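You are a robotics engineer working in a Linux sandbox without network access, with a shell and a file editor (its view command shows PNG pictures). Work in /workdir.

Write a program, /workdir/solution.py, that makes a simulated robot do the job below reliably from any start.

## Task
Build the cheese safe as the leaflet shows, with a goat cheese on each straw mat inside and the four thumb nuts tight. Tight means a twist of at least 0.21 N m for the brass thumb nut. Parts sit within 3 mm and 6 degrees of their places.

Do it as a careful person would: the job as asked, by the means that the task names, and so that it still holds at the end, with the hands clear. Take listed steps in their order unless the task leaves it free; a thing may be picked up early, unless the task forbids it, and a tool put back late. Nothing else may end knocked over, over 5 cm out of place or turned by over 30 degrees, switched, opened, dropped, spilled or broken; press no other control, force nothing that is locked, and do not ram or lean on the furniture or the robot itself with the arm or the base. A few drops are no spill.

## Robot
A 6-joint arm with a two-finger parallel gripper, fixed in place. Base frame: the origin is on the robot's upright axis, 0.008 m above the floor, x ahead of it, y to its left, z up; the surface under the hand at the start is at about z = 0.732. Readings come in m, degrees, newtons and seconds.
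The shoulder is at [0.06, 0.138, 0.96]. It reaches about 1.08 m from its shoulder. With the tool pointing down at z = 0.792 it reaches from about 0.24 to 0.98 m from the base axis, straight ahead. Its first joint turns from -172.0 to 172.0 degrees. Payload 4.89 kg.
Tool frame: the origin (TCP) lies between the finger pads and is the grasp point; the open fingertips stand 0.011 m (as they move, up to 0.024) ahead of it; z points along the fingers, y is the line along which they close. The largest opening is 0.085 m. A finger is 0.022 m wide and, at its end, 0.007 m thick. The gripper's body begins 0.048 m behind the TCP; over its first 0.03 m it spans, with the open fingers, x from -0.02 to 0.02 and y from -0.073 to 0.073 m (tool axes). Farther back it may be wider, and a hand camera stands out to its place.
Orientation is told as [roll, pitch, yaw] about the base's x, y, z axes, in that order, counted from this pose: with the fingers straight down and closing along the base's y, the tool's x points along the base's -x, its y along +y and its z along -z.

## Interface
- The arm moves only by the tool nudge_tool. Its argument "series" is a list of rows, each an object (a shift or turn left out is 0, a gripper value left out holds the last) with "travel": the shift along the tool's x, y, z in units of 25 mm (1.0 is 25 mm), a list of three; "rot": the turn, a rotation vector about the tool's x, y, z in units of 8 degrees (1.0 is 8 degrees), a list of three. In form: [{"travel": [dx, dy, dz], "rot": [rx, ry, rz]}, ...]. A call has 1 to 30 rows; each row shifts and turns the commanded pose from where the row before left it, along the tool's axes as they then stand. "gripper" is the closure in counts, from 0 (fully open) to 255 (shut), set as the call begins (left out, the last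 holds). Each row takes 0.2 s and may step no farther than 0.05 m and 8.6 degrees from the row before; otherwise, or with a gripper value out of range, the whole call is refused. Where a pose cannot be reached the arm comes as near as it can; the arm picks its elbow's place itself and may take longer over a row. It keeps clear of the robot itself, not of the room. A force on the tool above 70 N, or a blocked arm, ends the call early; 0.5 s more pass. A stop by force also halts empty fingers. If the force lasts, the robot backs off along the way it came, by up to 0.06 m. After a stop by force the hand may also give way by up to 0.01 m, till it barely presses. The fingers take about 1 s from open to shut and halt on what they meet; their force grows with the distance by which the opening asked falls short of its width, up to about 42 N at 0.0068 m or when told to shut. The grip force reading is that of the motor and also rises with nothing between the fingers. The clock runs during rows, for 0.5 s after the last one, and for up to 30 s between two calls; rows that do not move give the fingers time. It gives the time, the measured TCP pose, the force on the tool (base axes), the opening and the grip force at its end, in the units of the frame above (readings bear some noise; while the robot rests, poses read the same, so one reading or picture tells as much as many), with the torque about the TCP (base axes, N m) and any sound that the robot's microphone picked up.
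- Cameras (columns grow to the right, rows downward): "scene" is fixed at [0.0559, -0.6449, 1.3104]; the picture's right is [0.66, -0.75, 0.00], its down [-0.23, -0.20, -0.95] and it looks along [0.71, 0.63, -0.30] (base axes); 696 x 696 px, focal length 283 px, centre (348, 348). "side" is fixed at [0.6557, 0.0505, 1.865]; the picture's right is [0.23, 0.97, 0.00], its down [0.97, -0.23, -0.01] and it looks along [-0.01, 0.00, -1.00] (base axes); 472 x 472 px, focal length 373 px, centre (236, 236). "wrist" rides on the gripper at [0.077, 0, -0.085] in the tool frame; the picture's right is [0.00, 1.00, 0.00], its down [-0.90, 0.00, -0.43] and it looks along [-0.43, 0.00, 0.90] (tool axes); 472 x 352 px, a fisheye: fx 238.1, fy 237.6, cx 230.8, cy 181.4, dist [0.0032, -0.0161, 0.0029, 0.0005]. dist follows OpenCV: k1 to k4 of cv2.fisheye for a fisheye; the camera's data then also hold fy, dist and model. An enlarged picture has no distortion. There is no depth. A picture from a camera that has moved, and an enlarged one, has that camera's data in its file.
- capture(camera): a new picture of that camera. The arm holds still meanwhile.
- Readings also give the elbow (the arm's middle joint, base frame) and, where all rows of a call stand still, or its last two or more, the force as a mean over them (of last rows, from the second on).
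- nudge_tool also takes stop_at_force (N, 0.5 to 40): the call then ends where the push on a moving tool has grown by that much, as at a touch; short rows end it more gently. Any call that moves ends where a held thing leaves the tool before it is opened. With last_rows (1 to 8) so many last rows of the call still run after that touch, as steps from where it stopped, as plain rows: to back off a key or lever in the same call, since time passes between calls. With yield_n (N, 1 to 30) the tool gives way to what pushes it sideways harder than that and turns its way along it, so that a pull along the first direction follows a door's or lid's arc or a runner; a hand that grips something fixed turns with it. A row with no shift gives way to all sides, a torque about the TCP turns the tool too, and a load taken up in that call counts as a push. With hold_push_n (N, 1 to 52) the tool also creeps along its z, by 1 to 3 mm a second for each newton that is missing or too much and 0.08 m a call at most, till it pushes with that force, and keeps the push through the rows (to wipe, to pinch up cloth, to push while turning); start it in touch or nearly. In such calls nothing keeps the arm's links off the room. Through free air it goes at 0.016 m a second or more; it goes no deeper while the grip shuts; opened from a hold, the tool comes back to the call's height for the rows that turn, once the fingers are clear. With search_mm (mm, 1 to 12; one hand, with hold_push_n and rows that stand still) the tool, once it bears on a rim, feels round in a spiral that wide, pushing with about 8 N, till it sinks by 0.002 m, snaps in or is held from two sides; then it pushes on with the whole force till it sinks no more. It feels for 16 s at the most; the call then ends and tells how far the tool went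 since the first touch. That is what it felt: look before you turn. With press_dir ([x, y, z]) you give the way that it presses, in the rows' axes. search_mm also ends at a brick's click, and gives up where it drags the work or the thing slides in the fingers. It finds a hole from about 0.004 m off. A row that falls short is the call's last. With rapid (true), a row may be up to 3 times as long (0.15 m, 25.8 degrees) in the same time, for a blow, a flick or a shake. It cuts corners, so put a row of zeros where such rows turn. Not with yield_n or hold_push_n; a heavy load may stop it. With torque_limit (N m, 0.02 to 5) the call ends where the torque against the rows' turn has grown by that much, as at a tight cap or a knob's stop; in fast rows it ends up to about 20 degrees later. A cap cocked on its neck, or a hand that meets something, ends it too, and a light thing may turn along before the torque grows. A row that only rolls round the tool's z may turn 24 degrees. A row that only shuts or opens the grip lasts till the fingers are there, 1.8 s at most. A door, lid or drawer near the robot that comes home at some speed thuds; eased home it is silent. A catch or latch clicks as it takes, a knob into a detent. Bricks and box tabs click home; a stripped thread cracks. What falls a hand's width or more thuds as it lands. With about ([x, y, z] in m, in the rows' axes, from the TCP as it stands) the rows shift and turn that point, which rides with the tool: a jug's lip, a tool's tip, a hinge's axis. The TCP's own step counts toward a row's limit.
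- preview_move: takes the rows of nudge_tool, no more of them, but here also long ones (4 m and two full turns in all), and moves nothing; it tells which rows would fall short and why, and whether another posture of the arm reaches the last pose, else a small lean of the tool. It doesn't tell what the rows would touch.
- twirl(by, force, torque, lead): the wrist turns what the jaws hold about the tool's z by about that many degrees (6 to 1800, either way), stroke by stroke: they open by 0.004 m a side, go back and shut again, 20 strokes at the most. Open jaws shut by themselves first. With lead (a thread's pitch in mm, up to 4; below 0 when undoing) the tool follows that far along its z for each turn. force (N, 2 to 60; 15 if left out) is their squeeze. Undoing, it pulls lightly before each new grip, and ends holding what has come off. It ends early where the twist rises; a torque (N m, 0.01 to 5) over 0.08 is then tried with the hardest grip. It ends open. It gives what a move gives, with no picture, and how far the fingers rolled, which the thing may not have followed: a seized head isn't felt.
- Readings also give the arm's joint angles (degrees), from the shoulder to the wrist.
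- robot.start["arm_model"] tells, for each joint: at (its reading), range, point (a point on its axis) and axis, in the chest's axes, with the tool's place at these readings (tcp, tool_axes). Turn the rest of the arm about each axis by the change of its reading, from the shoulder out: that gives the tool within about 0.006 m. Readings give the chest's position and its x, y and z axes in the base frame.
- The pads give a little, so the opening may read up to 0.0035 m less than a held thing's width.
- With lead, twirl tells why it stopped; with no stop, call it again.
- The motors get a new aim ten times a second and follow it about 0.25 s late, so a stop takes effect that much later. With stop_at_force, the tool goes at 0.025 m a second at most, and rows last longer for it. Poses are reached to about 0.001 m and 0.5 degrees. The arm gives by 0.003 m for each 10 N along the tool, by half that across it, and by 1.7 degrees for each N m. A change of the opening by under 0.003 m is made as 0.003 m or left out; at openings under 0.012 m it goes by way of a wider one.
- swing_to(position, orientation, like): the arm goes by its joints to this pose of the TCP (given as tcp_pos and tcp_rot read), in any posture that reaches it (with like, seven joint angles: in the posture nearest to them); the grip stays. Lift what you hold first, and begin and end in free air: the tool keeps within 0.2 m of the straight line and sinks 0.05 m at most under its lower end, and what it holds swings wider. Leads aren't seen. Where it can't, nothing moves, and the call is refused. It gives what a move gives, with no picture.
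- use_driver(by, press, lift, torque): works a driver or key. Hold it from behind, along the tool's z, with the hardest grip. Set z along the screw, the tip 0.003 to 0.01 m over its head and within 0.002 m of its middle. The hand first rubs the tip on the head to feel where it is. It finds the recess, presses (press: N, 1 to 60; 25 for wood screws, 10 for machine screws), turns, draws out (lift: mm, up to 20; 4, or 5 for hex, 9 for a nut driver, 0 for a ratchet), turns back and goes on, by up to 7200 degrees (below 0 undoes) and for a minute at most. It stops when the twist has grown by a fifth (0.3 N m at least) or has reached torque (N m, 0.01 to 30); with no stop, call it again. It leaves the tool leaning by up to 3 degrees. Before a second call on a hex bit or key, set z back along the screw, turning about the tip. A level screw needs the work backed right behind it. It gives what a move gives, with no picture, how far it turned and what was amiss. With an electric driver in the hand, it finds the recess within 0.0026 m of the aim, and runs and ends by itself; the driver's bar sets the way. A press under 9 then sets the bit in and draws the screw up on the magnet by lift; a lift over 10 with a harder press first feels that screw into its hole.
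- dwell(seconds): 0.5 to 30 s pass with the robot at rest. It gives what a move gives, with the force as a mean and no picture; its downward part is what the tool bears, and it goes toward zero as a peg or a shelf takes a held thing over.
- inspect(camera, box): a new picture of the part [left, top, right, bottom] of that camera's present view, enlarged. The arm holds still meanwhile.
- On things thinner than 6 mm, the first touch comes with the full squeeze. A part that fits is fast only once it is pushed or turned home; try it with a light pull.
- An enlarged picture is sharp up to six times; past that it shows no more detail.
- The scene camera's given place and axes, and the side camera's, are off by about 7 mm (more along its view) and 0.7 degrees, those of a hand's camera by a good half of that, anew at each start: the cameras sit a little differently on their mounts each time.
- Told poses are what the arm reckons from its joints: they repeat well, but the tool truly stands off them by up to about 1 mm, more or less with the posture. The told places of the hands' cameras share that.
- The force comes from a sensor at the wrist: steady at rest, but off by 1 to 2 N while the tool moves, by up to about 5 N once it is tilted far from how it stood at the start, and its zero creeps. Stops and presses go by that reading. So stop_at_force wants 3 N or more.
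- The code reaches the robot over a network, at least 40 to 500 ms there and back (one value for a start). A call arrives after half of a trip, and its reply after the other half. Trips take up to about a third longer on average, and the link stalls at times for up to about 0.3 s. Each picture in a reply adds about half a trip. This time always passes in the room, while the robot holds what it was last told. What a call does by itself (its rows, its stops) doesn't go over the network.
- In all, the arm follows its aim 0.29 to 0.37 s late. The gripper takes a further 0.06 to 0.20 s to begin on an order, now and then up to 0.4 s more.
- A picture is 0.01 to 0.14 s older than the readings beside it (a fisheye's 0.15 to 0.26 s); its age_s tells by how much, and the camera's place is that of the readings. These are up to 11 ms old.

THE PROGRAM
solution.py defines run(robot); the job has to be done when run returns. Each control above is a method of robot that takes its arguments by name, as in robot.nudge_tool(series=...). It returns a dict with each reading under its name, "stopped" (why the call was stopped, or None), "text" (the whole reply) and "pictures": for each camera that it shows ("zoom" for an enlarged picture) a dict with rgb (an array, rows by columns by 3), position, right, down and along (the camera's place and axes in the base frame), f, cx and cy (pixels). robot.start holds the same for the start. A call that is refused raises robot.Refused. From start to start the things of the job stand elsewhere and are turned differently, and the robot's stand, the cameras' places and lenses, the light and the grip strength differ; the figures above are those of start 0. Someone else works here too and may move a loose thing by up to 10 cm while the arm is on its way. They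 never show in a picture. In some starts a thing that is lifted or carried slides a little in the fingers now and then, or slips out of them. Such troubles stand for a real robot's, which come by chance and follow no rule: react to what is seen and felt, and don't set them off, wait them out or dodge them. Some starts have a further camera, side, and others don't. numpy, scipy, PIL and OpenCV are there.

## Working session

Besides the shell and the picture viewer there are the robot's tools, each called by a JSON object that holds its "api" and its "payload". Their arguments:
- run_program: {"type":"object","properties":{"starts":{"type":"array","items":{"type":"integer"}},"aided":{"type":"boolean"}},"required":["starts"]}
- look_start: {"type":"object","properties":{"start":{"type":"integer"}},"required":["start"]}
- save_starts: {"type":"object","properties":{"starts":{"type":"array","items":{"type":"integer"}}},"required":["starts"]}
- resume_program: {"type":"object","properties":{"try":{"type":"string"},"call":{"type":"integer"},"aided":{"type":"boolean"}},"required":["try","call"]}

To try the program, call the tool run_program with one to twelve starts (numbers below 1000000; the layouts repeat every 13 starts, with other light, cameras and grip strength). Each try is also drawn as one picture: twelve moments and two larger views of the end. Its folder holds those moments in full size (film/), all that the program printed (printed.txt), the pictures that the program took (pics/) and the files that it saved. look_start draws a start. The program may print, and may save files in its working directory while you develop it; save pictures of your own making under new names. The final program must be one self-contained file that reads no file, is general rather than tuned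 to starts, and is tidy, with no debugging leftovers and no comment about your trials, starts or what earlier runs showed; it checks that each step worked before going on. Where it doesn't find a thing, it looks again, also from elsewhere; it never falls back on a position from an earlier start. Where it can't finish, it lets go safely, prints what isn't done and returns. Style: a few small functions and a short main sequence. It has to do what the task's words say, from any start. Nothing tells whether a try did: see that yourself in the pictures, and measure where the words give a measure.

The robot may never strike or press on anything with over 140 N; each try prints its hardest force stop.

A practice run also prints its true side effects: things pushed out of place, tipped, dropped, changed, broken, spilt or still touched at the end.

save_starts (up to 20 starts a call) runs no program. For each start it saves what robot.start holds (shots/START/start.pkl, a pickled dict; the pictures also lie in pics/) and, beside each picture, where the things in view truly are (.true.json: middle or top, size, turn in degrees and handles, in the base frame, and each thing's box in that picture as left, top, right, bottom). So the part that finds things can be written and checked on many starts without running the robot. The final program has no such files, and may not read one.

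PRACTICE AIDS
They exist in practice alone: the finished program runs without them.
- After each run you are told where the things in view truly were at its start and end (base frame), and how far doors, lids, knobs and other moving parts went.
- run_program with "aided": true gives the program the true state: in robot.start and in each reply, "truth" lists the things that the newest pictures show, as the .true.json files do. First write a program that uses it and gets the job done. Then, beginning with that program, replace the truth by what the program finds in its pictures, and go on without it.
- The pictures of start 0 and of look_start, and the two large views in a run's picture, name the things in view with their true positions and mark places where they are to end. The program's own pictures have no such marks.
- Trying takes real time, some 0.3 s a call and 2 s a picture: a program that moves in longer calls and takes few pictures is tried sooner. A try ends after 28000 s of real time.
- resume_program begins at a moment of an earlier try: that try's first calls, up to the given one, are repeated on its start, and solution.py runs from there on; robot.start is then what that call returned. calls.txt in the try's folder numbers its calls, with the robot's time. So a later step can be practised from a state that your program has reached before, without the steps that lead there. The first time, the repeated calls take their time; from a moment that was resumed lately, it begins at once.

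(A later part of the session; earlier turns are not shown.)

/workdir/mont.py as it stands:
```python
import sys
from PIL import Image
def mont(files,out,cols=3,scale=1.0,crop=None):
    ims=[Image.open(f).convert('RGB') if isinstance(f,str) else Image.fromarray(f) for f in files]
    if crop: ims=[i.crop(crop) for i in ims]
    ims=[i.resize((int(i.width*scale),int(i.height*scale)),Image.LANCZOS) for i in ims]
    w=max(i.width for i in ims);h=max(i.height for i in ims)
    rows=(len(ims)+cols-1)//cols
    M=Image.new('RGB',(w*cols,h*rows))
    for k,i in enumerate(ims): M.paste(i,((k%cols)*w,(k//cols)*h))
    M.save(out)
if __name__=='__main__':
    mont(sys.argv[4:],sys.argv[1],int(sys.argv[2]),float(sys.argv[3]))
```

View /workdir/pics/m_side.png

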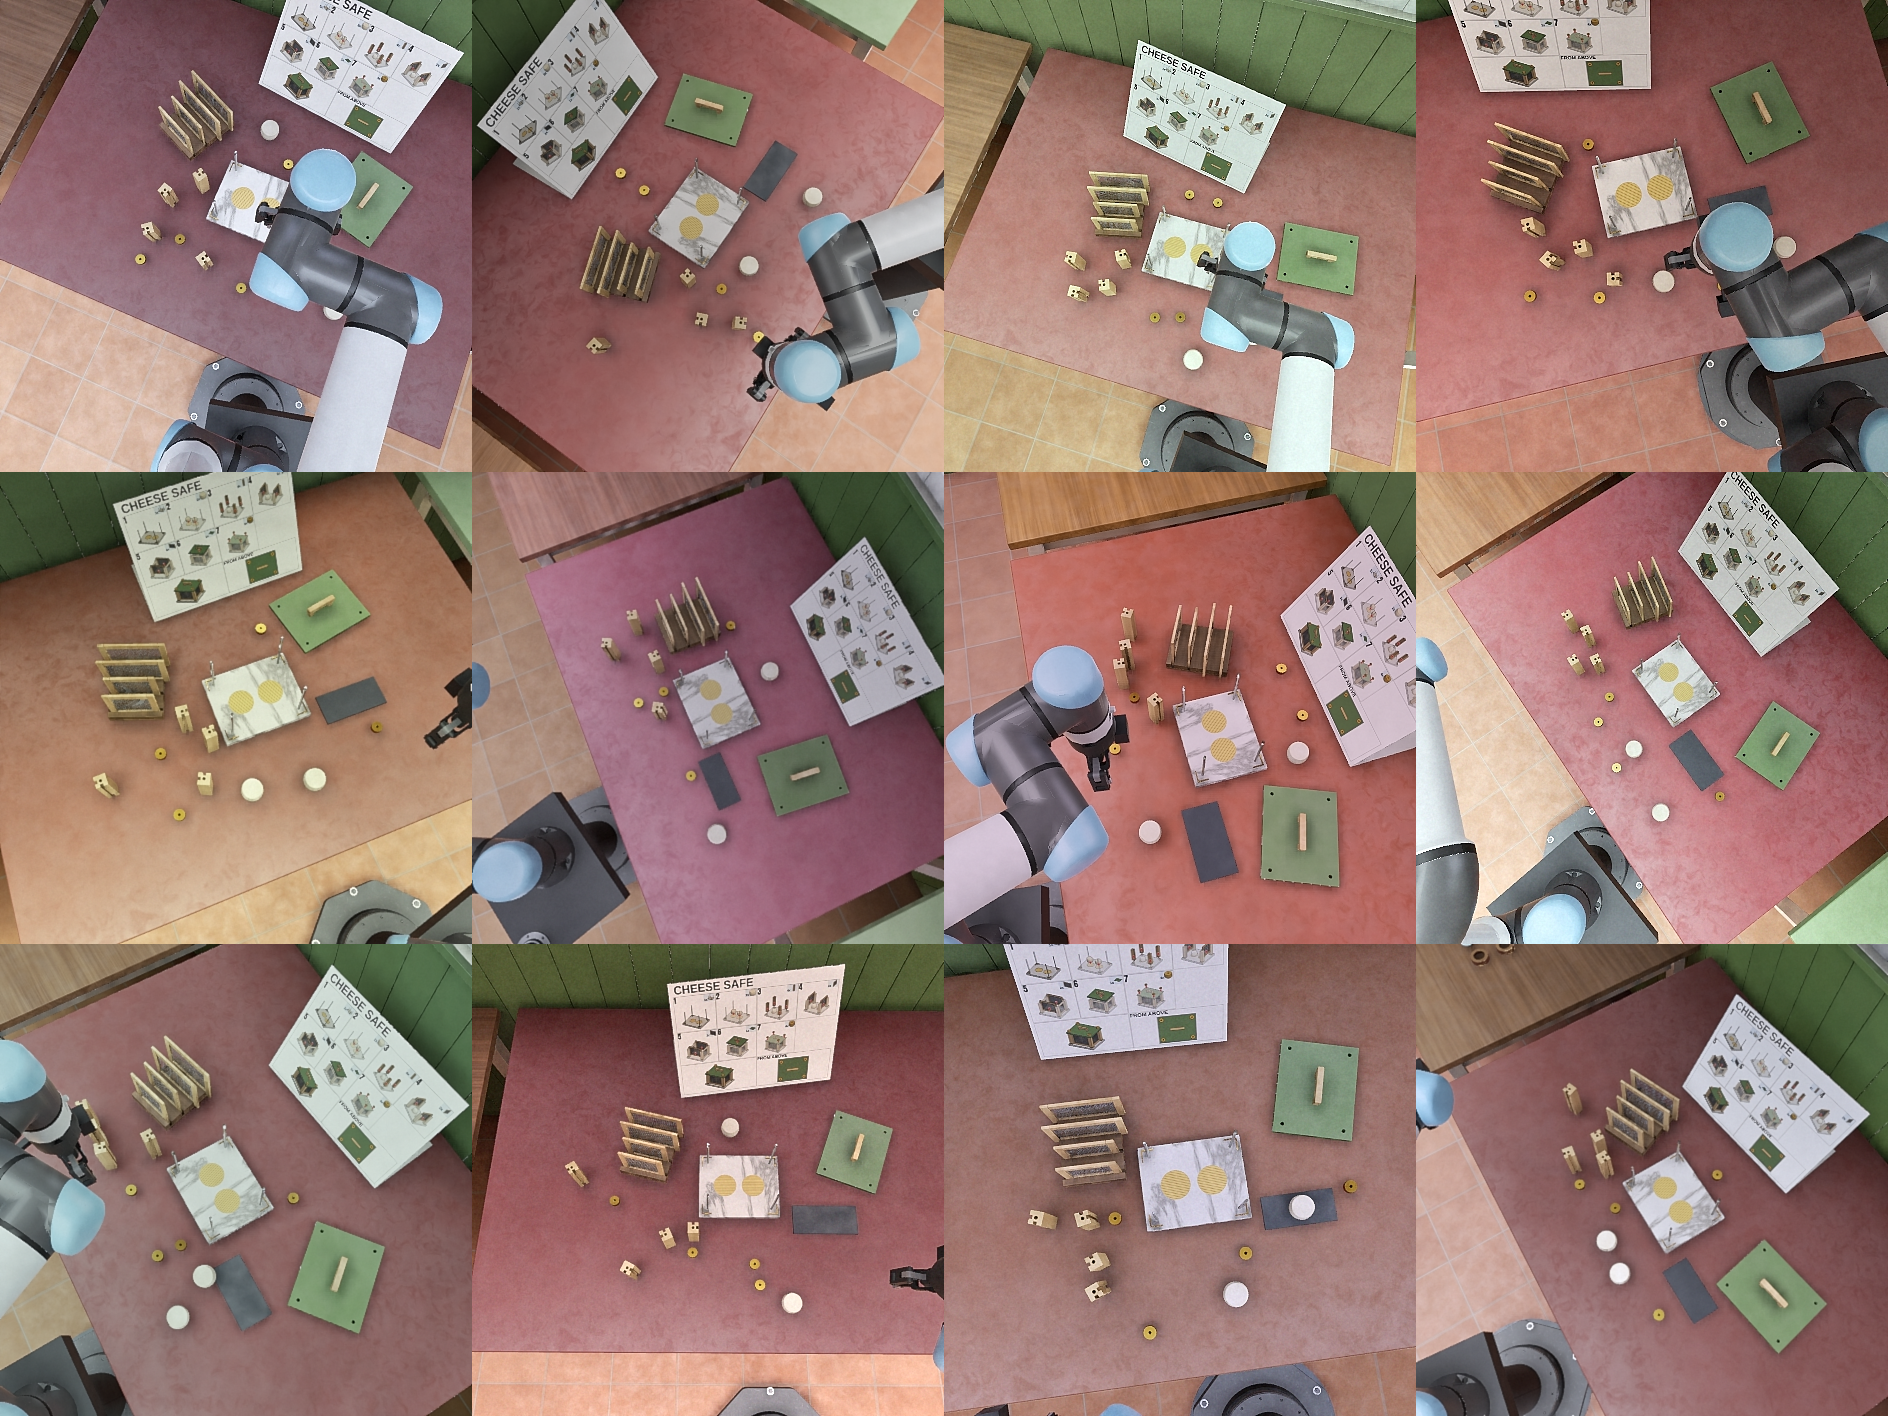

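View /workdir/pics/m_wrist.png

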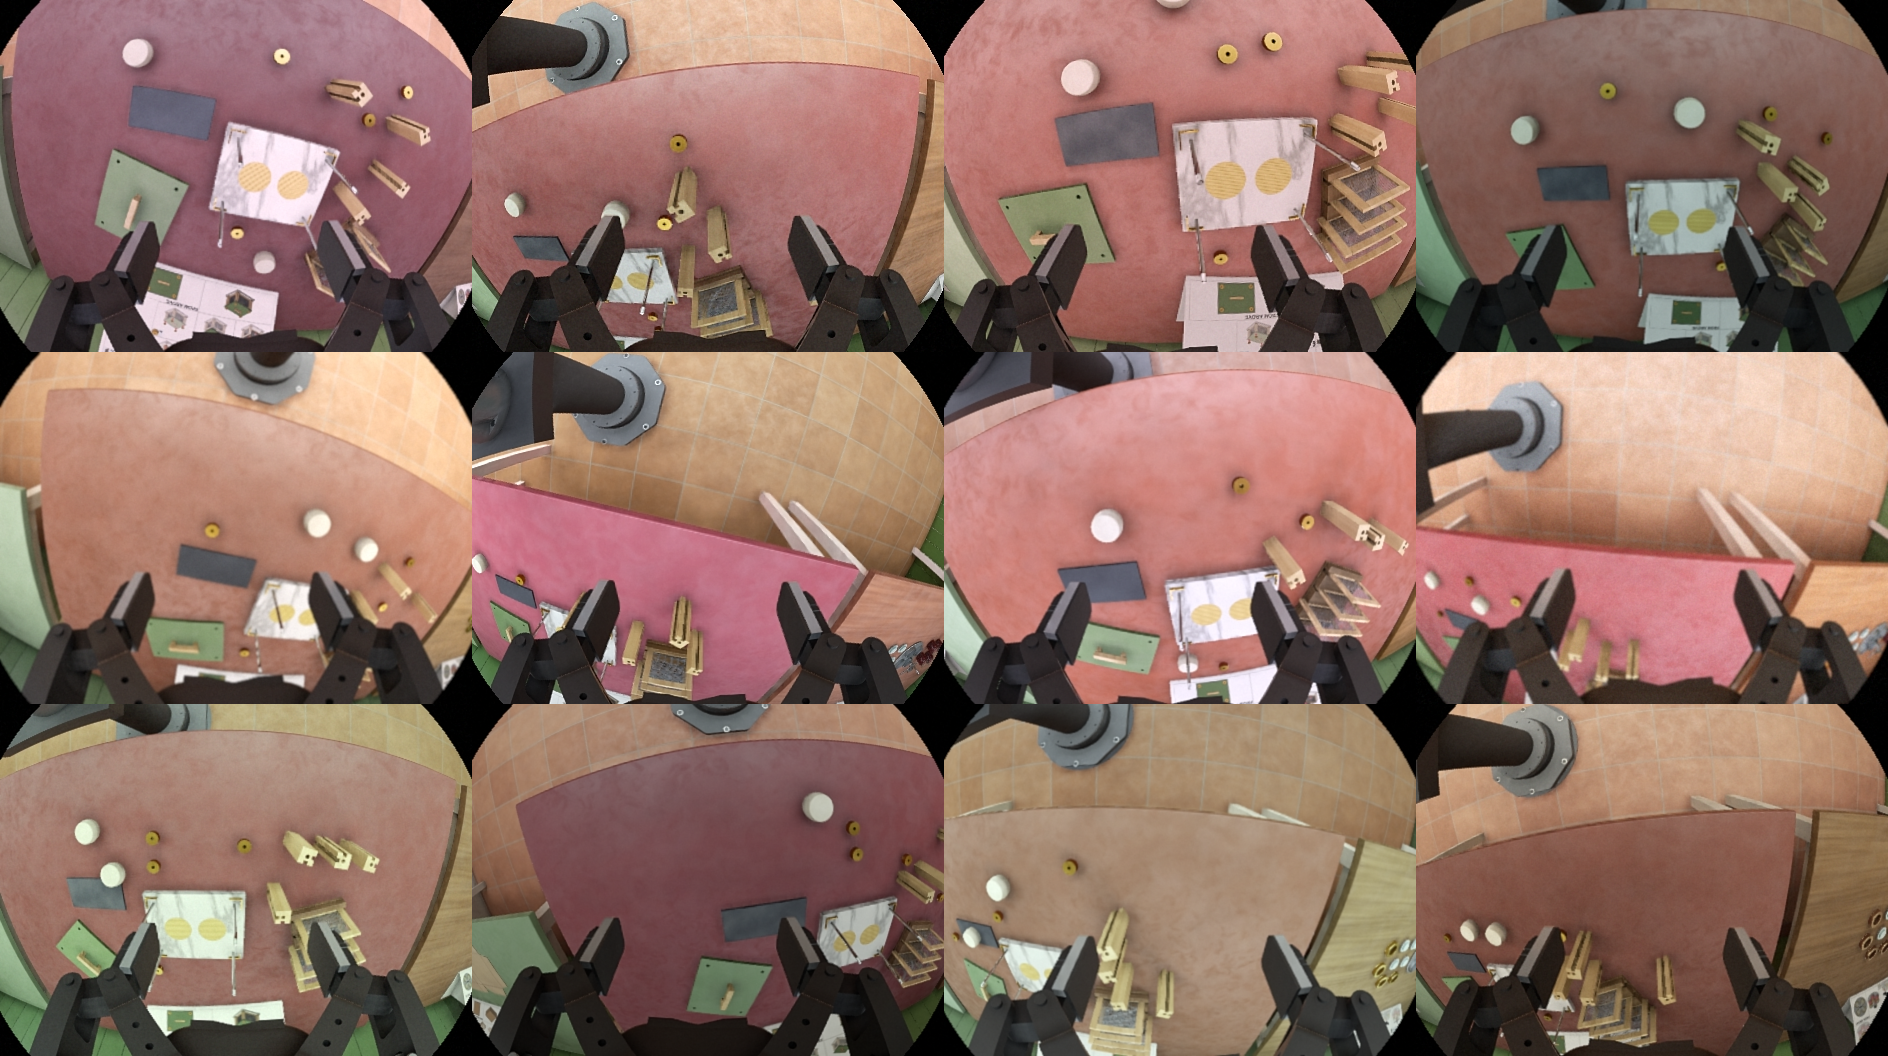

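```bash
cd /workdir; cat > lib0.py <<'E'
import numpy as np, cv2, pickle
from scipy.spatial.transform import Rotation as Rot
R0=np.diag([-1.,1,-1])
def rotm(rpy): return Rot.from_euler('xyz',rpy,degrees=True).as_matrix()@R0
class Arm:
    def __init__(s,robot):
        s.r=robot; s.last=robot.start
        s.p=np.array(s.last['tcp_pos'],float); s.R=rotm(s.last['tcp_rot'])
    def rows(s,p,R,step=0.04,turn=8.0):
        rv=Rot.from_matrix(s.R.T@R).as_rotvec()
        n=int(max(1,np.ceil(np.linalg.norm(p-s.p)/step),np.ceil(np.degrees(np.linalg.norm(rv))/turn)))
        rows=[];Rc=s.R
        for i in range(n):
            rows.append({'travel':(Rc.T@(p-s.p)/n/0.025).tolist(),'rot':(np.degrees(rv)/n/8).tolist()})
            Rc=Rc@Rot.from_rotvec(rv/n).as_matrix()
        return rows
    def move(s,p,rpy=None,step=0.04,**kw):
        p=np.array(p,float); R=s.R if rpy is None else rotm(rpy)
        rows=s.rows(p,R,step)
        for i in range(0,len(rows),30):
            s.last=s.r.nudge_tool(series=rows[i:i+30],**kw)
        s.p=p;s.R=R
        print('move',p,rpy,'->',s.last['tcp_pos'],s.last['tcp_rot'],s.last['force'],s.last['stopped'],s.last['t'],list(s.last['pictures']))
        return s.last
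def proj(c,P):
    P=np.atleast_2d(P)-c['position']
    x,y,z=P@c['right'],P@c['down'],P@c['along']
    if c.get('model')=='fisheye':
        r=np.hypot(x,y);t=np.arctan2(r,z);k=c['dist']
        td=t*(1+k[0]*t**2+k[1]*t**4+k[2]*t**6+k[3]*t**8)
        return np.c_[c['cx']+c['f']*td*x/r,c['cy']+c['fy']*td*y/r]
    return np.c_[c['cx']+c['f']*x/z,c['cy']+c.get('fy',c['f'])*y/z]
E
cat lib0.py > solution.py; cat >> solution.py <<'E'
def zoom(robot,cam,P,half):
    c=robot.capture(camera=cam)['pictures'][cam]
    u,v=proj(c,P)[0]
    r=robot.inspect(camera=cam,box=[int(u-half),int(v-half),int(u+half),int(v+half)])
    z=r['pictures']['zoom']
    print(u,v,half,{k:v for k,v in z.items() if k!='rgb'},z['rgb'].shape)
    return r
def run(robot):
    a=Arm(robot)
    print(robot.start['truth'])
    print([k for k in dir(robot) if not k.startswith('_')])
    r=robot.inspect(camera='scene',box=[385,325,500,425]); print(r['text'])
    r=a.move([0.85,-0.15,1.1],[0,-30,-10]); print(r['text'])
    zoom(robot,'wrist',[1.15,-0.17,0.85],110)
    a.move([0.80,-0.016,1.0],[0,0,0])
    r=zoom(robot,'wrist',[0.793,-0.016,0.75],100); print(r['text'])
    a.move([0.72,0.07,0.92],[0,0,0])
    zoom(robot,'wrist',[0.745,0.075,0.8],50)
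    a.move([0.694+0.04,0.184,0.9],[0,0,0])
    zoom(robot,'wrist',[0.694,0.184,0.834],35)
    a.move([0.85,0.19,0.9],[0,0,0])
    zoom(robot,'wrist',[0.87,0.19,0.8],100)
    a.move([0.597,0.088,0.79],[0,0,0])
    zoom(robot,'wrist',[0.597,0.088,0.739],35)
    a.move([0.597,0.088,0.95],[0,0,0])
    a.move([0.834,-0.308,0.9],[0,0,0])
    zoom(robot,'wrist',[0.834,-0.308,0.74],110)
E
```

```text
(no output)
```

{"api": "run_program", "payload": {"starts": [0], "aided": true}}

```text
start 0: the program ran to its end; ended at 21 s after 23 calls; force stops 0; side effects: none; picture: runs/002_start0/film.png
truly, at the start (base frame, m): grooved post middle [0.694, 0.184, 0.783], turned -77.0 degrees; grooved post middle [0.644, 0.23, 0.783], turned 15.0 degrees; grooved post middle [0.799, 0.265, 0.783], turned 162.0 degrees; grooved post middle [0.674, 0.327, 0.783], turned 65.0 degrees; short mesh panel middle [0.853, 0.19, 0.79], turned -87.0 degrees; short mesh panel middle [0.893, 0.192, 0.79], turned -87.0 degrees; long mesh panel middle [0.932, 0.194, 0.79], turned -87.0 degrees; long mesh panel middle [0.971, 0.196, 0.79], turned -87.0 degrees; round goat cheese middle [0.657, -0.241, 0.754], turned 119.0 degrees; round goat cheese middle [0.531, -0.236, 0.746], turned -97.0 degrees; cheese safe roof middle [0.834, -0.308, 0.75], turned 170.0 degrees; brass thumb nut middle [0.515, -0.056, 0.739], turned 79.0 degrees; brass thumb nut middle [0.597, 0.088, 0.739], turned 79.0 degrees; brass thumb nut middle [0.952, -0.068, 0.739], turned 68.0 degrees; brass thumb nut middle [0.959, 0.062, 0.739], turned -148.0 degrees; cheese safe base middle [0.793, -0.016, 0.8], turned -103.0 degrees
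truly, at the end (base frame, m): grooved post middle [0.634, 0.17, 0.744], turned -77.0 degrees; grooved post middle [0.644, 0.23, 0.783], turned 15.0 degrees; grooved post middle [0.799, 0.265, 0.783], turned 162.0 degrees; grooved post middle [0.674, 0.327, 0.783], turned 65.0 degrees; short mesh panel middle [0.853, 0.19, 0.79], turned -87.0 degrees; short mesh panel middle [0.893, 0.192, 0.79], turned -87.0 degrees; long mesh panel middle [0.932, 0.194, 0.79], turned -87.0 degrees; long mesh panel middle [0.971, 0.196, 0.79], turned -87.0 degrees; round goat cheese middle [0.657, -0.241, 0.754], turned 119.0 degrees; round goat cheese middle [0.531, -0.236, 0.746], turned -97.0 degrees; cheese safe roof middle [0.834, -0.308, 0.75], turned 170.0 degrees; brass thumb nut middle [0.515, -0.056, 0.739], turned 79.0 degrees; brass thumb nut middle [0.597, 0.088, 0.739], turned 79.0 degrees; brass thumb nut middle [0.952, -0.068, 0.739], turned 68.0 degrees; brass thumb nut middle [0.959, 0.062, 0.739], turned -148.0 degrees; cheese slate middle [0.669, -0.238, 0.735], turned -119.0 degrees
0.1, -0.1] [-0.7, 0.3, 0.0] None 5.7 []
231.59257595966076 124.31457197197344 100 {'position': array([ 0.7232, -0.0174,  1.0845]), 'right': array([0.0025, 1.    , 0.0012]), 'down': array([ 0.9023, -0.0028,  0.431 ]), 'along': array([ 0.4311,  0.    , -0.9023]), 'f': 439.3, 'cx': 235.3, 'cy': 379.5, 'age_s': 0.236} (472, 472, 3)
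1.85 times; it has an f, cx and cy of its own
move [0.72 0.07 0.92] [0, 0, 0] -> [0.7208, 0.0703, 0.9204] [0.0, -0.1, -0.1] [-0.5, -0.6, 0.1] None 7.9 []
237.22359275561485 185.5532547617533 50 {'position': array([0.6427, 0.0692, 1.004 ]), 'right': array([0.0026, 1.    , 0.001 ]), 'down': array([ 0.9023, -0.0027,  0.4311]), 'along': array([ 4.311e-01, -2.000e-04, -9.023e-01]), 'f': 1083.7, 'cx': 205.6, 'cy': 218.4, 'age_s': 0.259} (472, 472, 3)
move [0.734 0.184 0.9  ] [0, 0, 0] -> [0.7344, 0.1852, 0.9] [0.0, 0.0, -0.1] [0.6, -0.1, 0.3] None 10.1 []
231.6671089629187 133.34204043067126 35 {'position': array([0.6568, 0.1836, 0.9841]), 'right': array([2.8e-03, 1.0e+00, 5.0e-04]), 'down': array([ 0.9024, -0.0028,  0.4307]), 'along': array([ 4.307e-01, -8.000e-04, -9.024e-01]), 'f': 1511.4, 'cx': 234.5, 'cy': 557.0, 'age_s': 0.248} (472, 472, 3)
move [0.85 0.19 0.9 ] [0, 0, 0] -> [0.851, 0.1906, 0.9007] [0.0, 0.1, -0.1] [-0.8, 0.8, 0.4] None 12.1 []
232.1574086783162 190.6765027856989 100 {'position': array([0.7731, 0.189 , 0.9845]), 'right': array([2.7e-03, 1.0e+00, 6.0e-04]), 'down': array([ 0.9028, -0.0027,  0.43  ]), 'along': array([ 4.300e-01, -7.000e-04, -9.028e-01]), 'f': 487.4, 'cx': 232.6, 'cy': 212.8, 'age_s': 0.256} (472, 472, 3)
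move [0.597 0.088 0.79 ] [0, 0, 0] -> [0.5981, 0.0886, 0.7897] [0.2, -0.1, -0.1] [-0.8, 0.5, 0.1] None 15.1 []
232.15690911336665 198.29340484441053 35 {'position': array([0.5204, 0.0872, 0.874 ]), 'right': array([0.0026, 1.    , 0.0012]), 'down': array([ 0.9022, -0.0028,  0.4311]), 'along': array([ 0.4311, -0.    , -0.9022]), 'f': 1566.9, 'cx': 227.6, 'cy': 122.8, 'age_s': 0.228} (472, 472, 3)
move [0.597 0.088 0.95 ] [0, 0, 0] -> [0.5981, 0.0883, 0.9501] [0.1, -0.1, -0.1] [-0.1, 0.6, -0.1] None 17.2 []
move [ 0.834 -0.308  0.9  ] [0, 0, 0] -> [0.8344, -0.3077, 0.8991] [0.3, 0.0, -0.1] [-1.0, 0.5, 0.1] None 20.6 []
231.89415200904023 148.1553924323133 110 {'position': array([ 0.757 , -0.3096,  0.9834]), 'right': array([0.0026, 1.    , 0.0027]), 'down': array([ 0.9021, -0.0035,  0.4315]), 'along': array([ 0.4315,  0.0013, -0.9021]), 'f': 406.7, 'cx': 235.4, 'cy': 316.4, 'age_s': 0.236} (472, 472, 3)
```

```bash
cd /workdir; ls runs/002_start0 runs/002_start0/pics runs/002_start0/film; cat runs/002_start0/calls.txt | cut -c1-200; head -c 6000 runs/002_start0/printed.txt | tail -c 3500; python3 mont.py pics/a.png 4 1.0 runs/002_start0/pics/*zoom.png
```

```text
runs/002_start0:
calls.txt
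film
film.png
pics
printed.txt
solution.py

runs/002_start0/film:
00_0s.png
01_0s.png
02_6s.png
03_6s.png
04_6s.png
05_12s.png
06_12s.png
07_17s.png
08_17s.png
09_17s.png
10_21s.png
11_21s.png

runs/002_start0/pics:
000_scene.json
000_scene.png
000_side.json
000_side.png
000_wrist.json
000_wrist.png
001_zoom.json
001_zoom.png
003_wrist.json
003_wrist.png
004_zoom.json
004_zoom.png
007_wrist.json
007_wrist.png
008_zoom.json
008_zoom.png
010_wrist.json
010_wrist.png
011_zoom.json
011_zoom.png
013_wrist.json
013_wrist.png
014_zoom.json
014_zoom.png
017_wrist.json
017_wrist.png
018_zoom.json
018_zoom.png
020_wrist.json
020_wrist.png
021_zoom.json
021_zoom.png
025_wrist.json
025_wrist.png
026_zoom.json
026_zoom.png
1 0.1 s inspect
2 3.3 s nudge_tool
3 3.5 s capture
4 3.7 s inspect
5 5.7 s nudge_tool
6 5.9 s capture
7 6.2 s inspect
8 7.9 s nudge_tool
9 8.1 s capture
10 8.4 s inspect
11 10.1 s nudge_tool
12 10.3 s capture
13 10.6 s inspect
14 12.1 s nudge_tool
15 12.3 s capture
16 12.5 s inspect
17 15.1 s nudge_tool
18 15.2 s capture
19 15.5 s inspect
20 17.2 s nudge_tool
21 20.6 s nudge_tool
22 20.8 s capture
23 21.0 s inspect
[0.731, 0.869]}]
['Refused', 'start']
6.05 times; it has an f, cx and cy of its own
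move [ 0.85 -0.15  1.1 ] [0, -30, -10] -> [0.8505, -0.1497, 1.1001] [0.1, -29.9, -10.0] [-0.2, 0.3, -0.1] None 3.3 []
t: 3.3
tcp_pos: [0.8505, -0.1497, 1.1001]
tcp_rot: [0.1, -29.9, -10.0]
force: [-0.2, 0.3, -0.1]
moment: [-0.03, -0.01, -0.01]
grip_width: 0.0852
gripper_force: 0.0
joint angles: [-22.2, 27.8, 0.0, 73.2, 130.3, 83.9, -10.6]
elbow: [0.2461, -0.0691, 1.3359]
joints allow a turn about the tool's z of: [180.0, -160.0]
chest position: [-0.0001, -0.0001, 0.96]
chest axes: [[1.0, -0.0001, 0.0], [0.0001, 1.0, 0.0], [0.0, 0.0, 1.0]]
246.948942951472 180.00136237144338 110 {'position': array([ 0.7425, -0.1324,  1.1339]), 'right': array([1.737e-01, 9.848e-01, 3.000e-04]), 'down': array([ 0.5575, -0.0985,  0.8243]), 'along': array([ 0.8118, -0.1431, -0.5661]), 'f': 422.4, 'cx': 198.1, 'cy': 239.3, 'age_s': 0.246} (472, 472, 3)
move [ 0.8   -0.016  1.   ] [0, 0, 0] -> [0.8009, -0.0159, 1.0003] [0.0, -0.1, -0.1] [-0.7, 0.3, 0.0] None 5.7 []
231.59257595966076 124.31457197197344 100 {'position': array([ 0.7232, -0.0174,  1.0845]), 'right': array([0.0025, 1.    , 0.0012]), 'down': array([ 0.9023, -0.0028,  0.431 ]), 'along': array([ 0.4311,  0.    , -0.9023]), 'f': 439.3, 'cx': 235.3, 'cy': 379.5, 'age_s': 0.236} (472, 472, 3)
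1.85 times; it has an f, cx and cy of its own
move [0.72 0.07 0.92] [0, 0, 0] -> [0.7208, 0.0703, 0.9204] [0.0, -0.1, -0.1] [-0.5, -0.6, 0.1] None 7.9 []
237.22359275561485 185.5532547617533 50 {'position': array([0.6427, 0.0692, 1.004 ]), 'right': array([0.0026, 1.    , 0.001 ]), 'down': array([ 0.9023, -0.0027,  0.4311]), 'along': array([ 4.311e-01, -2.000e-04, -9.023e-01]), 'f': 1083.7, 'cx': 205.6, 'cy': 218.4, 'age_s': 0.259} (472, 472, 3)
move [0.734 0.184 0.9  ] [0, 0, 0] -> [0.7344, 0.1852, 0.9] [0.0, 0.0, -0.1] [0.6, -0.1, 0.3] None 10.1 []
231.6671089629187 133.34204043067126 35 {'position': array([0.6568, 0.1836, 0.9841]), 'right': array([2.8e-03, 1.0e+00, 5.0e-04]), 'down': array([ 0.9024, -0.0028,  0.4307]), 'along': array([ 4.307e-01, -8.000e-04, -9.024e-01]), 'f': 1511.4, 'cx': 234.5, 'cy': 557.0, 'age_s': 0.248} (472, 472, 3)
move [0.85 0.19 0.9 ] [0, 0, 0] -> [0.851, 0.1906, 0.9007] [0.0, 0.1, -0.1] [-0.8, 0.8, 0.4] None 12.1 []
232.1574086783162 190.6765027856989 100 {'position': array([0.7731, 0.189 , 0.9845]), 'right': array([2.7e-03, 1.0e+00, 6.0e-04]), 'down': array([ 0.9028, -0.0027,  0.43  ]), 'along': array([ 4.300e-01, -7.000e-04, -9.028e-01]), 'f': 487.4, 'cx': 232.6, 'cy': 212.8, 'age_s': 0.256} (472, 472, 3)
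move [0.597 0.088 0.79 ] [0, 0, 0] -> [0.5981, 0.0886, 0.7897] [0.2, -0.1, -0.1] [-0.8, 0.5, 0.1] None 15.1 []
232.15690911336665 198.29340484441053 35 {'position': array([0.5204, 0.0872, 0.874 ]), 'right': array([0.0026, 1.    , 0.0012]), 'down': array([ 0.9022, -0.0028,  0.4311]), 'along': array([ 0.4311, -0.    , -0.9022]), 'f': 1566.9, 'cx': 227.6, 'cy': 122.8, 'age_s': 0.228} (472, 472, 3)
move [0.597 0.088 0.95 ] [0, 0, 0] -> [0.5981, 0.0883, 0.9501] [0.1, -0.1, -0.1] [-0.1, 0.6, -0.1] None 17.2 []
move [ 0.834 -0.308  0.9  ] [0, 0, 0] -> [0.8344, -0.3077, 0.8991] [0.3, 0.0, -0.1] [-1.0, 0.5, 0.1] None 20.6 []
231.89415200904023 148.1553924323133 110 {'position': array([ 0.757 , -0.3096,  0.9834]), 'right': array([0.0026, 1.    , 0.0027]), 'down': array([ 0.9021, -0.0035,  0.4315]), 'along': array([ 0.4315,  0.0013, -0.9021]), 'f': 406.7, 'cx': 235.4, 'cy': 316.4, 'age_s': 0.236} (472, 472, 3)
```

View /workdir/pics/a.png

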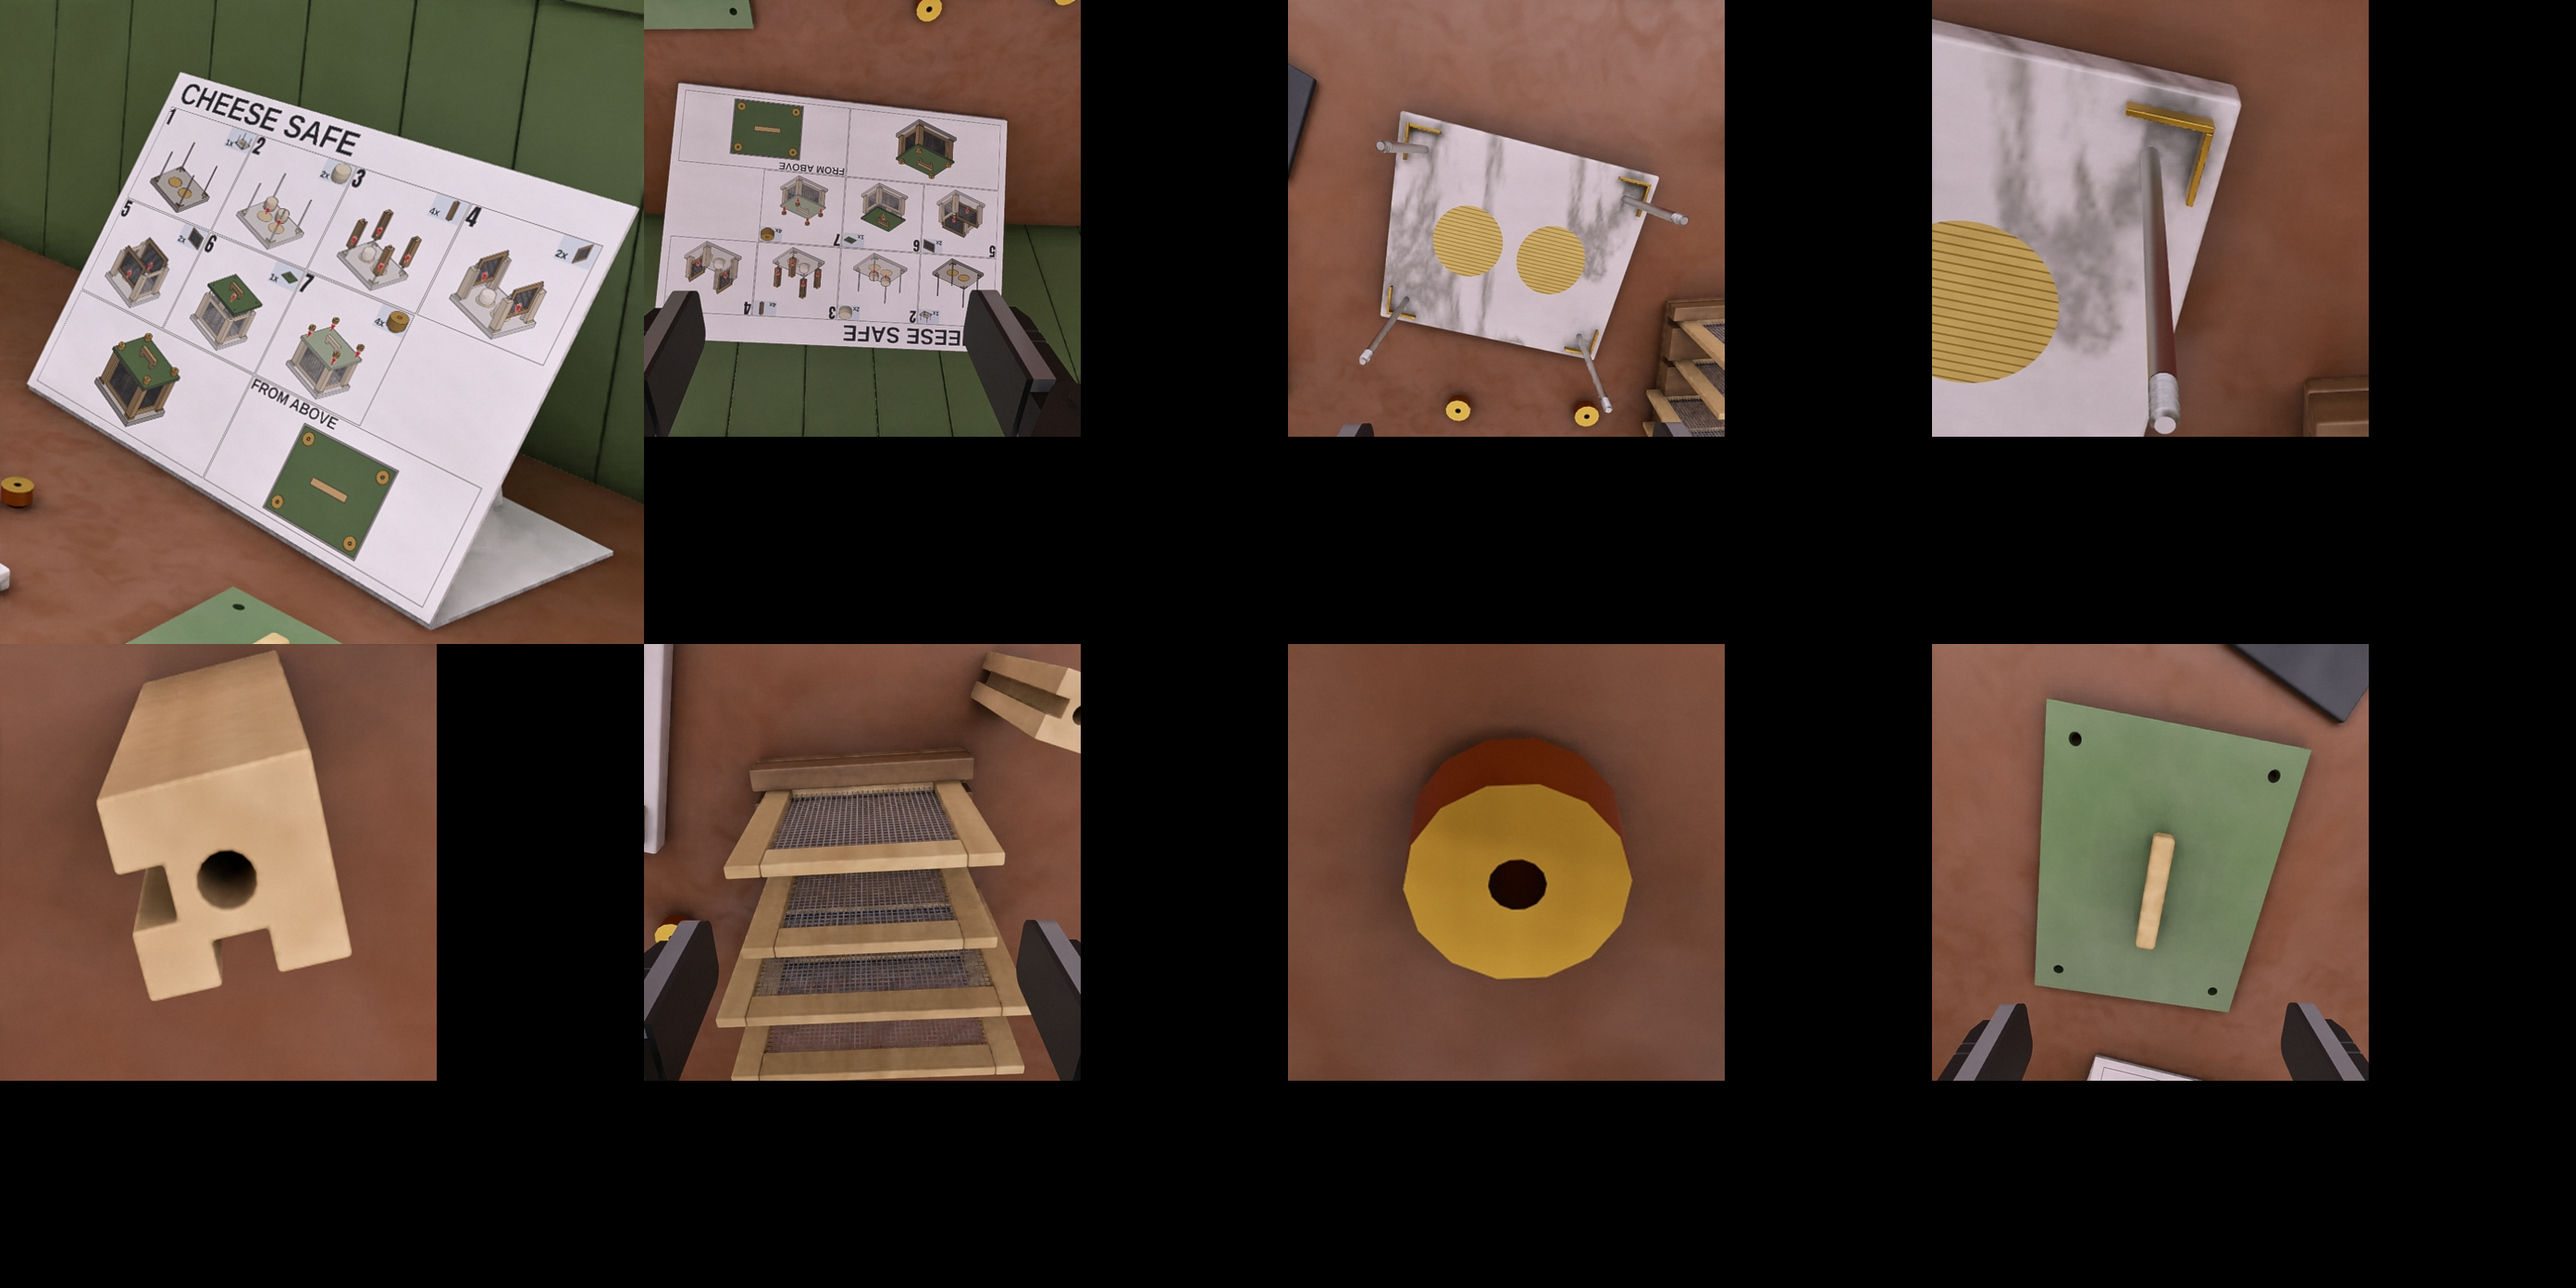

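```bash
cd /workdir; cat lib0.py > solution.py; cat >> solution.py <<'E'
def zoom(robot,cam,P,half,c=None):
    c=c or robot.capture(camera=cam)['pictures'][cam]
    u,v=proj(c,P)[0]
    r=robot.inspect(camera=cam,box=[int(u-half),int(v-half),int(u+half),int(v+half)])
    return c
def run(robot):
    a=Arm(robot)
    r=a.move([0.93,-0.15,1.05],[0,-25,-10])
    robot.capture(camera='wrist')
    robot.inspect(camera='wrist',box=[90,150,240,300])
    robot.inspect(camera='wrist',box=[220,150,370,300])
    a.move([0.6,0.1,1.0],[0,0,0])
    a.move([0.69,0.075,0.86],[0,-45,0])
    zoom(robot,'wrist',[0.752,0.075,0.86],30)
    a.move([0.69,0.075,1.0],[0,0,0])
    a.move([0.70,-0.308,0.95],[0,0,0])
    a.move([0.72,-0.308,0.81],[0,-30,0])
    zoom(robot,'wrist',[0.80,-0.308,0.75],70)
E
```

```text
(no output)
```

{"api": "run_program", "payload": {"starts": [0]}}

```text
start 0: the program ran to its end; ended at 17 s after 13 calls; force stops 0; side effects: none; picture: runs/003_start0/film.png
truly, at the start (base frame, m): grooved post middle [0.694, 0.184, 0.783], turned -77.0 degrees; grooved post middle [0.644, 0.23, 0.783], turned 15.0 degrees; grooved post middle [0.799, 0.265, 0.783], turned 162.0 degrees; grooved post middle [0.674, 0.327, 0.783], turned 65.0 degrees; short mesh panel middle [0.853, 0.19, 0.79], turned -87.0 degrees; short mesh panel middle [0.893, 0.192, 0.79], turned -87.0 degrees; long mesh panel middle [0.932, 0.194, 0.79], turned -87.0 degrees; long mesh panel middle [0.971, 0.196, 0.79], turned -87.0 degrees; round goat cheese middle [0.657, -0.241, 0.754], turned 119.0 degrees; round goat cheese middle [0.531, -0.236, 0.746], turned -97.0 degrees; cheese safe roof middle [0.834, -0.308, 0.75], turned 170.0 degrees; brass thumb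 nut middle [0.515, -0.056, 0.739], turned 79.0 degrees; brass thumb nut middle [0.597, 0.088, 0.739], turned 79.0 degrees; brass thumb nut middle [0.952, -0.068, 0.739], turned 68.0 degrees; brass thumb nut middle [0.959, 0.062, 0.739], turned -148.0 degrees; cheese safe base middle [0.793, -0.016, 0.8], turned -103.0 degrees
truly, at the end (base frame, m): grooved post middle [0.694, 0.184, 0.783], turned -77.0 degrees; grooved post middle [0.644, 0.23, 0.783], turned 15.0 degrees; grooved post middle [0.799, 0.265, 0.783], turned 162.0 degrees; grooved post middle [0.674, 0.327, 0.783], turned 65.0 degrees; short mesh panel middle [0.853, 0.19, 0.79], turned -87.0 degrees; short mesh panel middle [0.893, 0.192, 0.79], turned -87.0 degrees; long mesh panel middle [0.932, 0.194, 0.79], turned -87.0 degrees; long mesh panel middle [0.971, 0.196, 0.79], turned -87.0 degrees; round goat cheese middle [0.657, -0.241, 0.754], turned 119.0 degrees; round goat cheese middle [0.531, -0.236, 0.746], turned -97.0 degrees; cheese safe roof middle [0.834, -0.308, 0.75], turned 170.0 degrees; brass thumb nut middle [0.515, -0.056, 0.739], turned 79.0 degrees; brass thumb nut middle [0.597, 0.088, 0.739], turned 79.0 degrees; brass thumb nut middle [0.952, -0.068, 0.739], turned 68.0 degrees; brass thumb nut middle [0.959, 0.062, 0.739], turned -148.0 degrees; cheese slate middle [0.669, -0.238, 0.735], turned -119.0 degrees
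move [ 0.93 -0.15  1.05] [0, -25, -10] -> [0.9307, -0.1496, 1.0496] [0.1, -24.7, -9.7] [0.3, 0.5, -0.2] None 3.2 []
move [0.6 0.1 1. ] [0, 0, 0] -> [0.6002, 0.1004, 0.9998] [-0.2, 0.0, 0.2] [-0.4, 0.7, 0.0] None 7.0 []
move [0.69  0.075 0.86 ] [0, -45, 0] -> [0.6898, 0.0751, 0.8606] [0.2, -44.8, -0.1] [0.4, 0.3, 0.7] None 9.2 []
move [0.69  0.075 1.   ] [0, 0, 0] -> [0.6896, 0.0748, 1.0] [0.2, -0.1, 0.1] [0.6, 0.6, 0.5] None 11.7 []
move [ 0.7   -0.308  0.95 ] [0, 0, 0] -> [0.6994, -0.308, 0.9495] [0.0, 0.1, 0.1] [0.0, -0.4, 0.2] None 14.6 []
move [ 0.72  -0.308  0.81 ] [0, -30, 0] -> [0.72, -0.3082, 0.8099] [0.2, -29.7, -0.1] [0.0, 0.8, -0.3] None 16.3 []
```

{"api": "save_starts", "payload": {"starts": [13,14,15,22,26,35,100,101,102,103]}}

```text
shots/13: start.pkl, pics/000_scene.true.json, pics/000_wrist.true.json, pics/000_side.true.json
shots/14: start.pkl, pics/000_scene.true.json, pics/000_wrist.true.json, pics/000_side.true.json
shots/15: start.pkl, pics/000_scene.true.json, pics/000_wrist.true.json, pics/000_side.true.json
shots/22: start.pkl, pics/000_scene.true.json, pics/000_wrist.true.json, pics/000_side.true.json
shots/26: start.pkl, pics/000_scene.true.json, pics/000_wrist.true.json, pics/000_side.true.json
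shots/35: start.pkl, pics/000_scene.true.json, pics/000_wrist.true.json, pics/000_side.true.json
shots/100: start.pkl, pics/000_scene.true.json, pics/000_wrist.true.json, pics/000_side.true.json
shots/101: start.pkl, pics/000_scene.true.json, pics/000_wrist.true.json, pics/000_side.true.json
shots/102: start.pkl, pics/000_scene.true.json, pics/000_wrist.true.json, pics/000_side.true.json
shots/103: start.pkl, pics/000_scene.true.json, pics/000_wrist.true.json, pics/000_side.true.json
```

```bash
cd /workdir; python3 - <<'E'
from PIL import Image
import glob,numpy as np,pickle,json
from mont import mont
f=sorted(glob.glob('runs/003_start0/pics/*zoom.png'))
ims=[np.array(Image.open(x).convert('RGB')) for x in f]
ims[0]=ims[0][::-1,::-1];ims[1]=ims[1][::-1,::-1]
mont([ims[1],ims[0]]+ims[2:],'pics/a.png',2,1.3)
for i in [0,13,26,1,14,2,15,9,22,35,100,10,101,11,102,12,103,3,4,5,6,7,8]:
    s=pickle.load(open(f'shots/{i}/start.pkl','rb'))
    t=json.load(open(f'shots/{i}/pics/000_side.true.json'))['things']
    p=s['pictures']
    w=p['wrist']
    print(i,i%13,s['tcp_pos'],t[0]['centre'],t[0]['size'][2],'scene',p['scene']['position'],p['scene']['f'],p['scene']['rgb'].shape[0],'wrist',w['f'],w['cx'],w['cy'],w['rgb'].shape[:2],np.round(w['position']-s['tcp_pos'],4),np.round(w['along'],3),s['chest position'][2])
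E
```

```text
0 0 [0.5438, 0.1323, 1.0589] [0.694, 0.184, 0.783] 0.103 scene [ 0.0559 -0.6449  1.3104] 283.0 696 wrist 238.1 230.8 181.4 (352, 472) [-0.0772 -0.0014  0.0845] [ 0.428 -0.001 -0.904] 0.96
13 0 [0.3122, 0.3374, 1.0426] [0.694, 0.184, 0.783] 0.103 scene [ 0.0555 -0.6418  1.4669] 340.7 696 wrist 238.1 230.8 181.4 (352, 472) [-0.0779 -0.0014  0.0842] [ 0.43  -0.001 -0.903] 0.9601
26 0 [0.4453, -0.2082, 0.9746] [0.694, 0.184, 0.783] 0.103 scene [0.2249 0.4952 1.4685] 340.6 696 wrist 238.1 230.8 181.4 (352, 472) [-0.0777 -0.0014  0.0842] [ 0.431  0.001 -0.902] 0.9601
1 1 [0.5602, 0.02, 1.079] [0.496, 0.201, 0.798] 0.111 scene [0.0546 0.6438 1.3261] 276.0 696 wrist 238.1 230.8 181.4 (352, 472) [-0.0778 -0.0014  0.0845] [ 0.428 -0.002 -0.904] 0.9601
14 1 [0.5686, 0.1493, 0.9961] [0.496, 0.201, 0.798] 0.111 scene [0.0559 0.6464 1.4842] 298.6 696 wrist 238.1 230.8 181.4 (352, 472) [-0.0789 -0.0014  0.0837] [ 0.43   0.    -0.903] 0.96
2 2 [0.2382, 0.5658, 1.014] [0.487, 0.536, 0.798] 0.108 scene [ 0.4005 -0.4938  1.4824] 329.6 696 wrist 238.1 230.8 181.4 (352, 472) [-0.0777 -0.0015  0.0839] [ 0.431  0.    -0.902] 0.9602
15 2 [0.5673, 0.1373, 1.0163] [0.487, 0.536, 0.798] 0.108 scene [ 0.053  -0.644   1.4829] 331.8 696 wrist 238.1 230.8 181.4 (352, 472) [-0.0775 -0.0014  0.0842] [ 0.43  -0.002 -0.903] 0.96
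9 9 [0.388, 0.331, 1.0808] [0.524, 0.418, 0.793] 0.109 scene [0.0564 0.4976 1.3182] 294.8 696 wrist 238.1 230.8 181.4 (352, 472) [-0.0776 -0.0014  0.0842] [ 0.43  -0.    -0.903] 0.9599
22 9 [0.5573, 0.0572, 1.033] [0.524, 0.418, 0.793] 0.109 scene [0.4031 0.6458 1.3165] 293.0 696 wrist 238.1 230.8 181.4 (352, 472) [-0.0777 -0.0017  0.0844] [ 0.431  0.001 -0.902] 0.96
35 9 [0.1342, 0.5489, 1.0493] [0.524, 0.418, 0.793] 0.109 scene [0.399  0.4991 1.4748] 282.5 696 wrist 238.1 230.8 181.4 (352, 472) [-0.0777 -0.0015  0.0837] [ 0.432 -0.001 -0.902] 0.9598
100 9 [0.4274, -0.0573, 1.0589] [0.524, 0.418, 0.793] 0.109 scene [0.4032 0.6456 1.3166] 283.0 696 wrist 238.1 230.8 181.4 (352, 472) [-0.0777 -0.0017  0.0841] [ 0.429  0.002 -0.904] 0.9601
10 10 [0.5234, -0.0736, 1.0211] [0.599, 0.362, 0.796] 0.103 scene [0.2252 0.4974 1.3198] 307.2 696 wrist 238.1 230.8 181.4 (352, 472) [-0.0777 -0.0017  0.0844] [ 0.429 -0.002 -0.903] 0.96
101 10 [0.5477, 0.293, 1.0413] [0.599, 0.362, 0.796] 0.103 scene [ 0.403  -0.6439  1.3212] 301.8 696 wrist 238.1 230.8 181.4 (352, 472) [-0.0779 -0.0016  0.0841] [ 0.432  0.001 -0.902] 0.96
11 11 [0.3952, 0.4322, 1.0381] [0.705, 0.322, 0.791] 0.113 scene [ 0.0536 -0.4941  1.4765] 294.1 696 wrist 238.1 230.8 181.4 (352, 472) [-0.0775 -0.0014  0.0842] [ 0.429  0.    -0.903] 0.9598
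102 11 [0.4646, -0.0337, 1.0097] [0.705, 0.322, 0.791] 0.113 scene [0.4025 0.6439 1.4761] 293.4 696 wrist 238.1 230.8 181.4 (352, 472) [-0.0778 -0.0017  0.084 ] [ 0.431  0.    -0.902] 0.9599
12 12 [0.2649, 0.5645, 1.0374] [0.569, 0.391, 0.786] 0.111 scene [ 0.4019 -0.4938  1.3115] 308.8 696 wrist 238.1 230.8 181.4 (352, 472) [-0.0778 -0.0013  0.0844] [ 0.43  -0.001 -0.903] 0.9598
103 12 [0.3885, 0.4405, 0.9804] [0.569, 0.391, 0.786] 0.111 scene [ 0.0544 -0.6438  1.4733] 277.5 696 wrist 238.1 230.8 181.4 (352, 472) [-0.0777 -0.0015  0.0841] [ 0.431 -0.    -0.902] 0.9599
3 3 [0.5342, 0.1698, 1.0047] [0.515, 0.444, 0.797] 0.114 scene [0.0546 0.646  1.3217] 298.5 696 wrist 238.1 230.8 181.4 (352, 472) [-0.0776 -0.0016  0.0843] [ 0.429  0.001 -0.903] 0.96
4 4 [0.4355, 0.247, 1.0585] [0.441, 0.425, 0.789] 0.111 scene [ 0.2246 -0.6438  1.3163] 280.4 696 wrist 238.1 230.8 181.4 (352, 472) [-0.0776 -0.0017  0.0842] [ 0.43   0.    -0.903] 0.9601
5 5 [0.4418, -0.1637, 1.071] [0.729, 0.148, 0.797] 0.109 scene [0.0541 0.496  1.4808] 351.9 696 wrist 238.1 230.8 181.4 (352, 472) [-0.0779 -0.0013  0.0841] [ 0.431  0.001 -0.902] 0.96
6 6 [0.2451, 0.4074, 1.0545] [0.526, 0.13, 0.799] 0.115 scene [ 0.4015 -0.4949  1.4825] 317.1 696 wrist 238.1 230.8 181.4 (352, 472) [-0.0777 -0.0014  0.0842] [ 0.43  -0.001 -0.903] 0.96
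7 7 [0.3209, 0.304, 0.9913] [0.419, 0.469, 0.791] 0.102 scene [0.4011 0.6472 1.3138] 311.8 696 wrist 238.1 230.8 181.4 (352, 472) [-0.0778 -0.0016  0.084 ] [ 0.431  0.001 -0.902] 0.9598
8 8 [0.1234, 0.6303, 1.0296] [0.502, 0.444, 0.795] 0.105 scene [ 0.4009 -0.4938  1.48  ] 277.6 696 wrist 238.1 230.8 181.4 (352, 472) [-0.0773 -0.0019  0.0843] [ 0.43  -0.001 -0.903] 0.96
```

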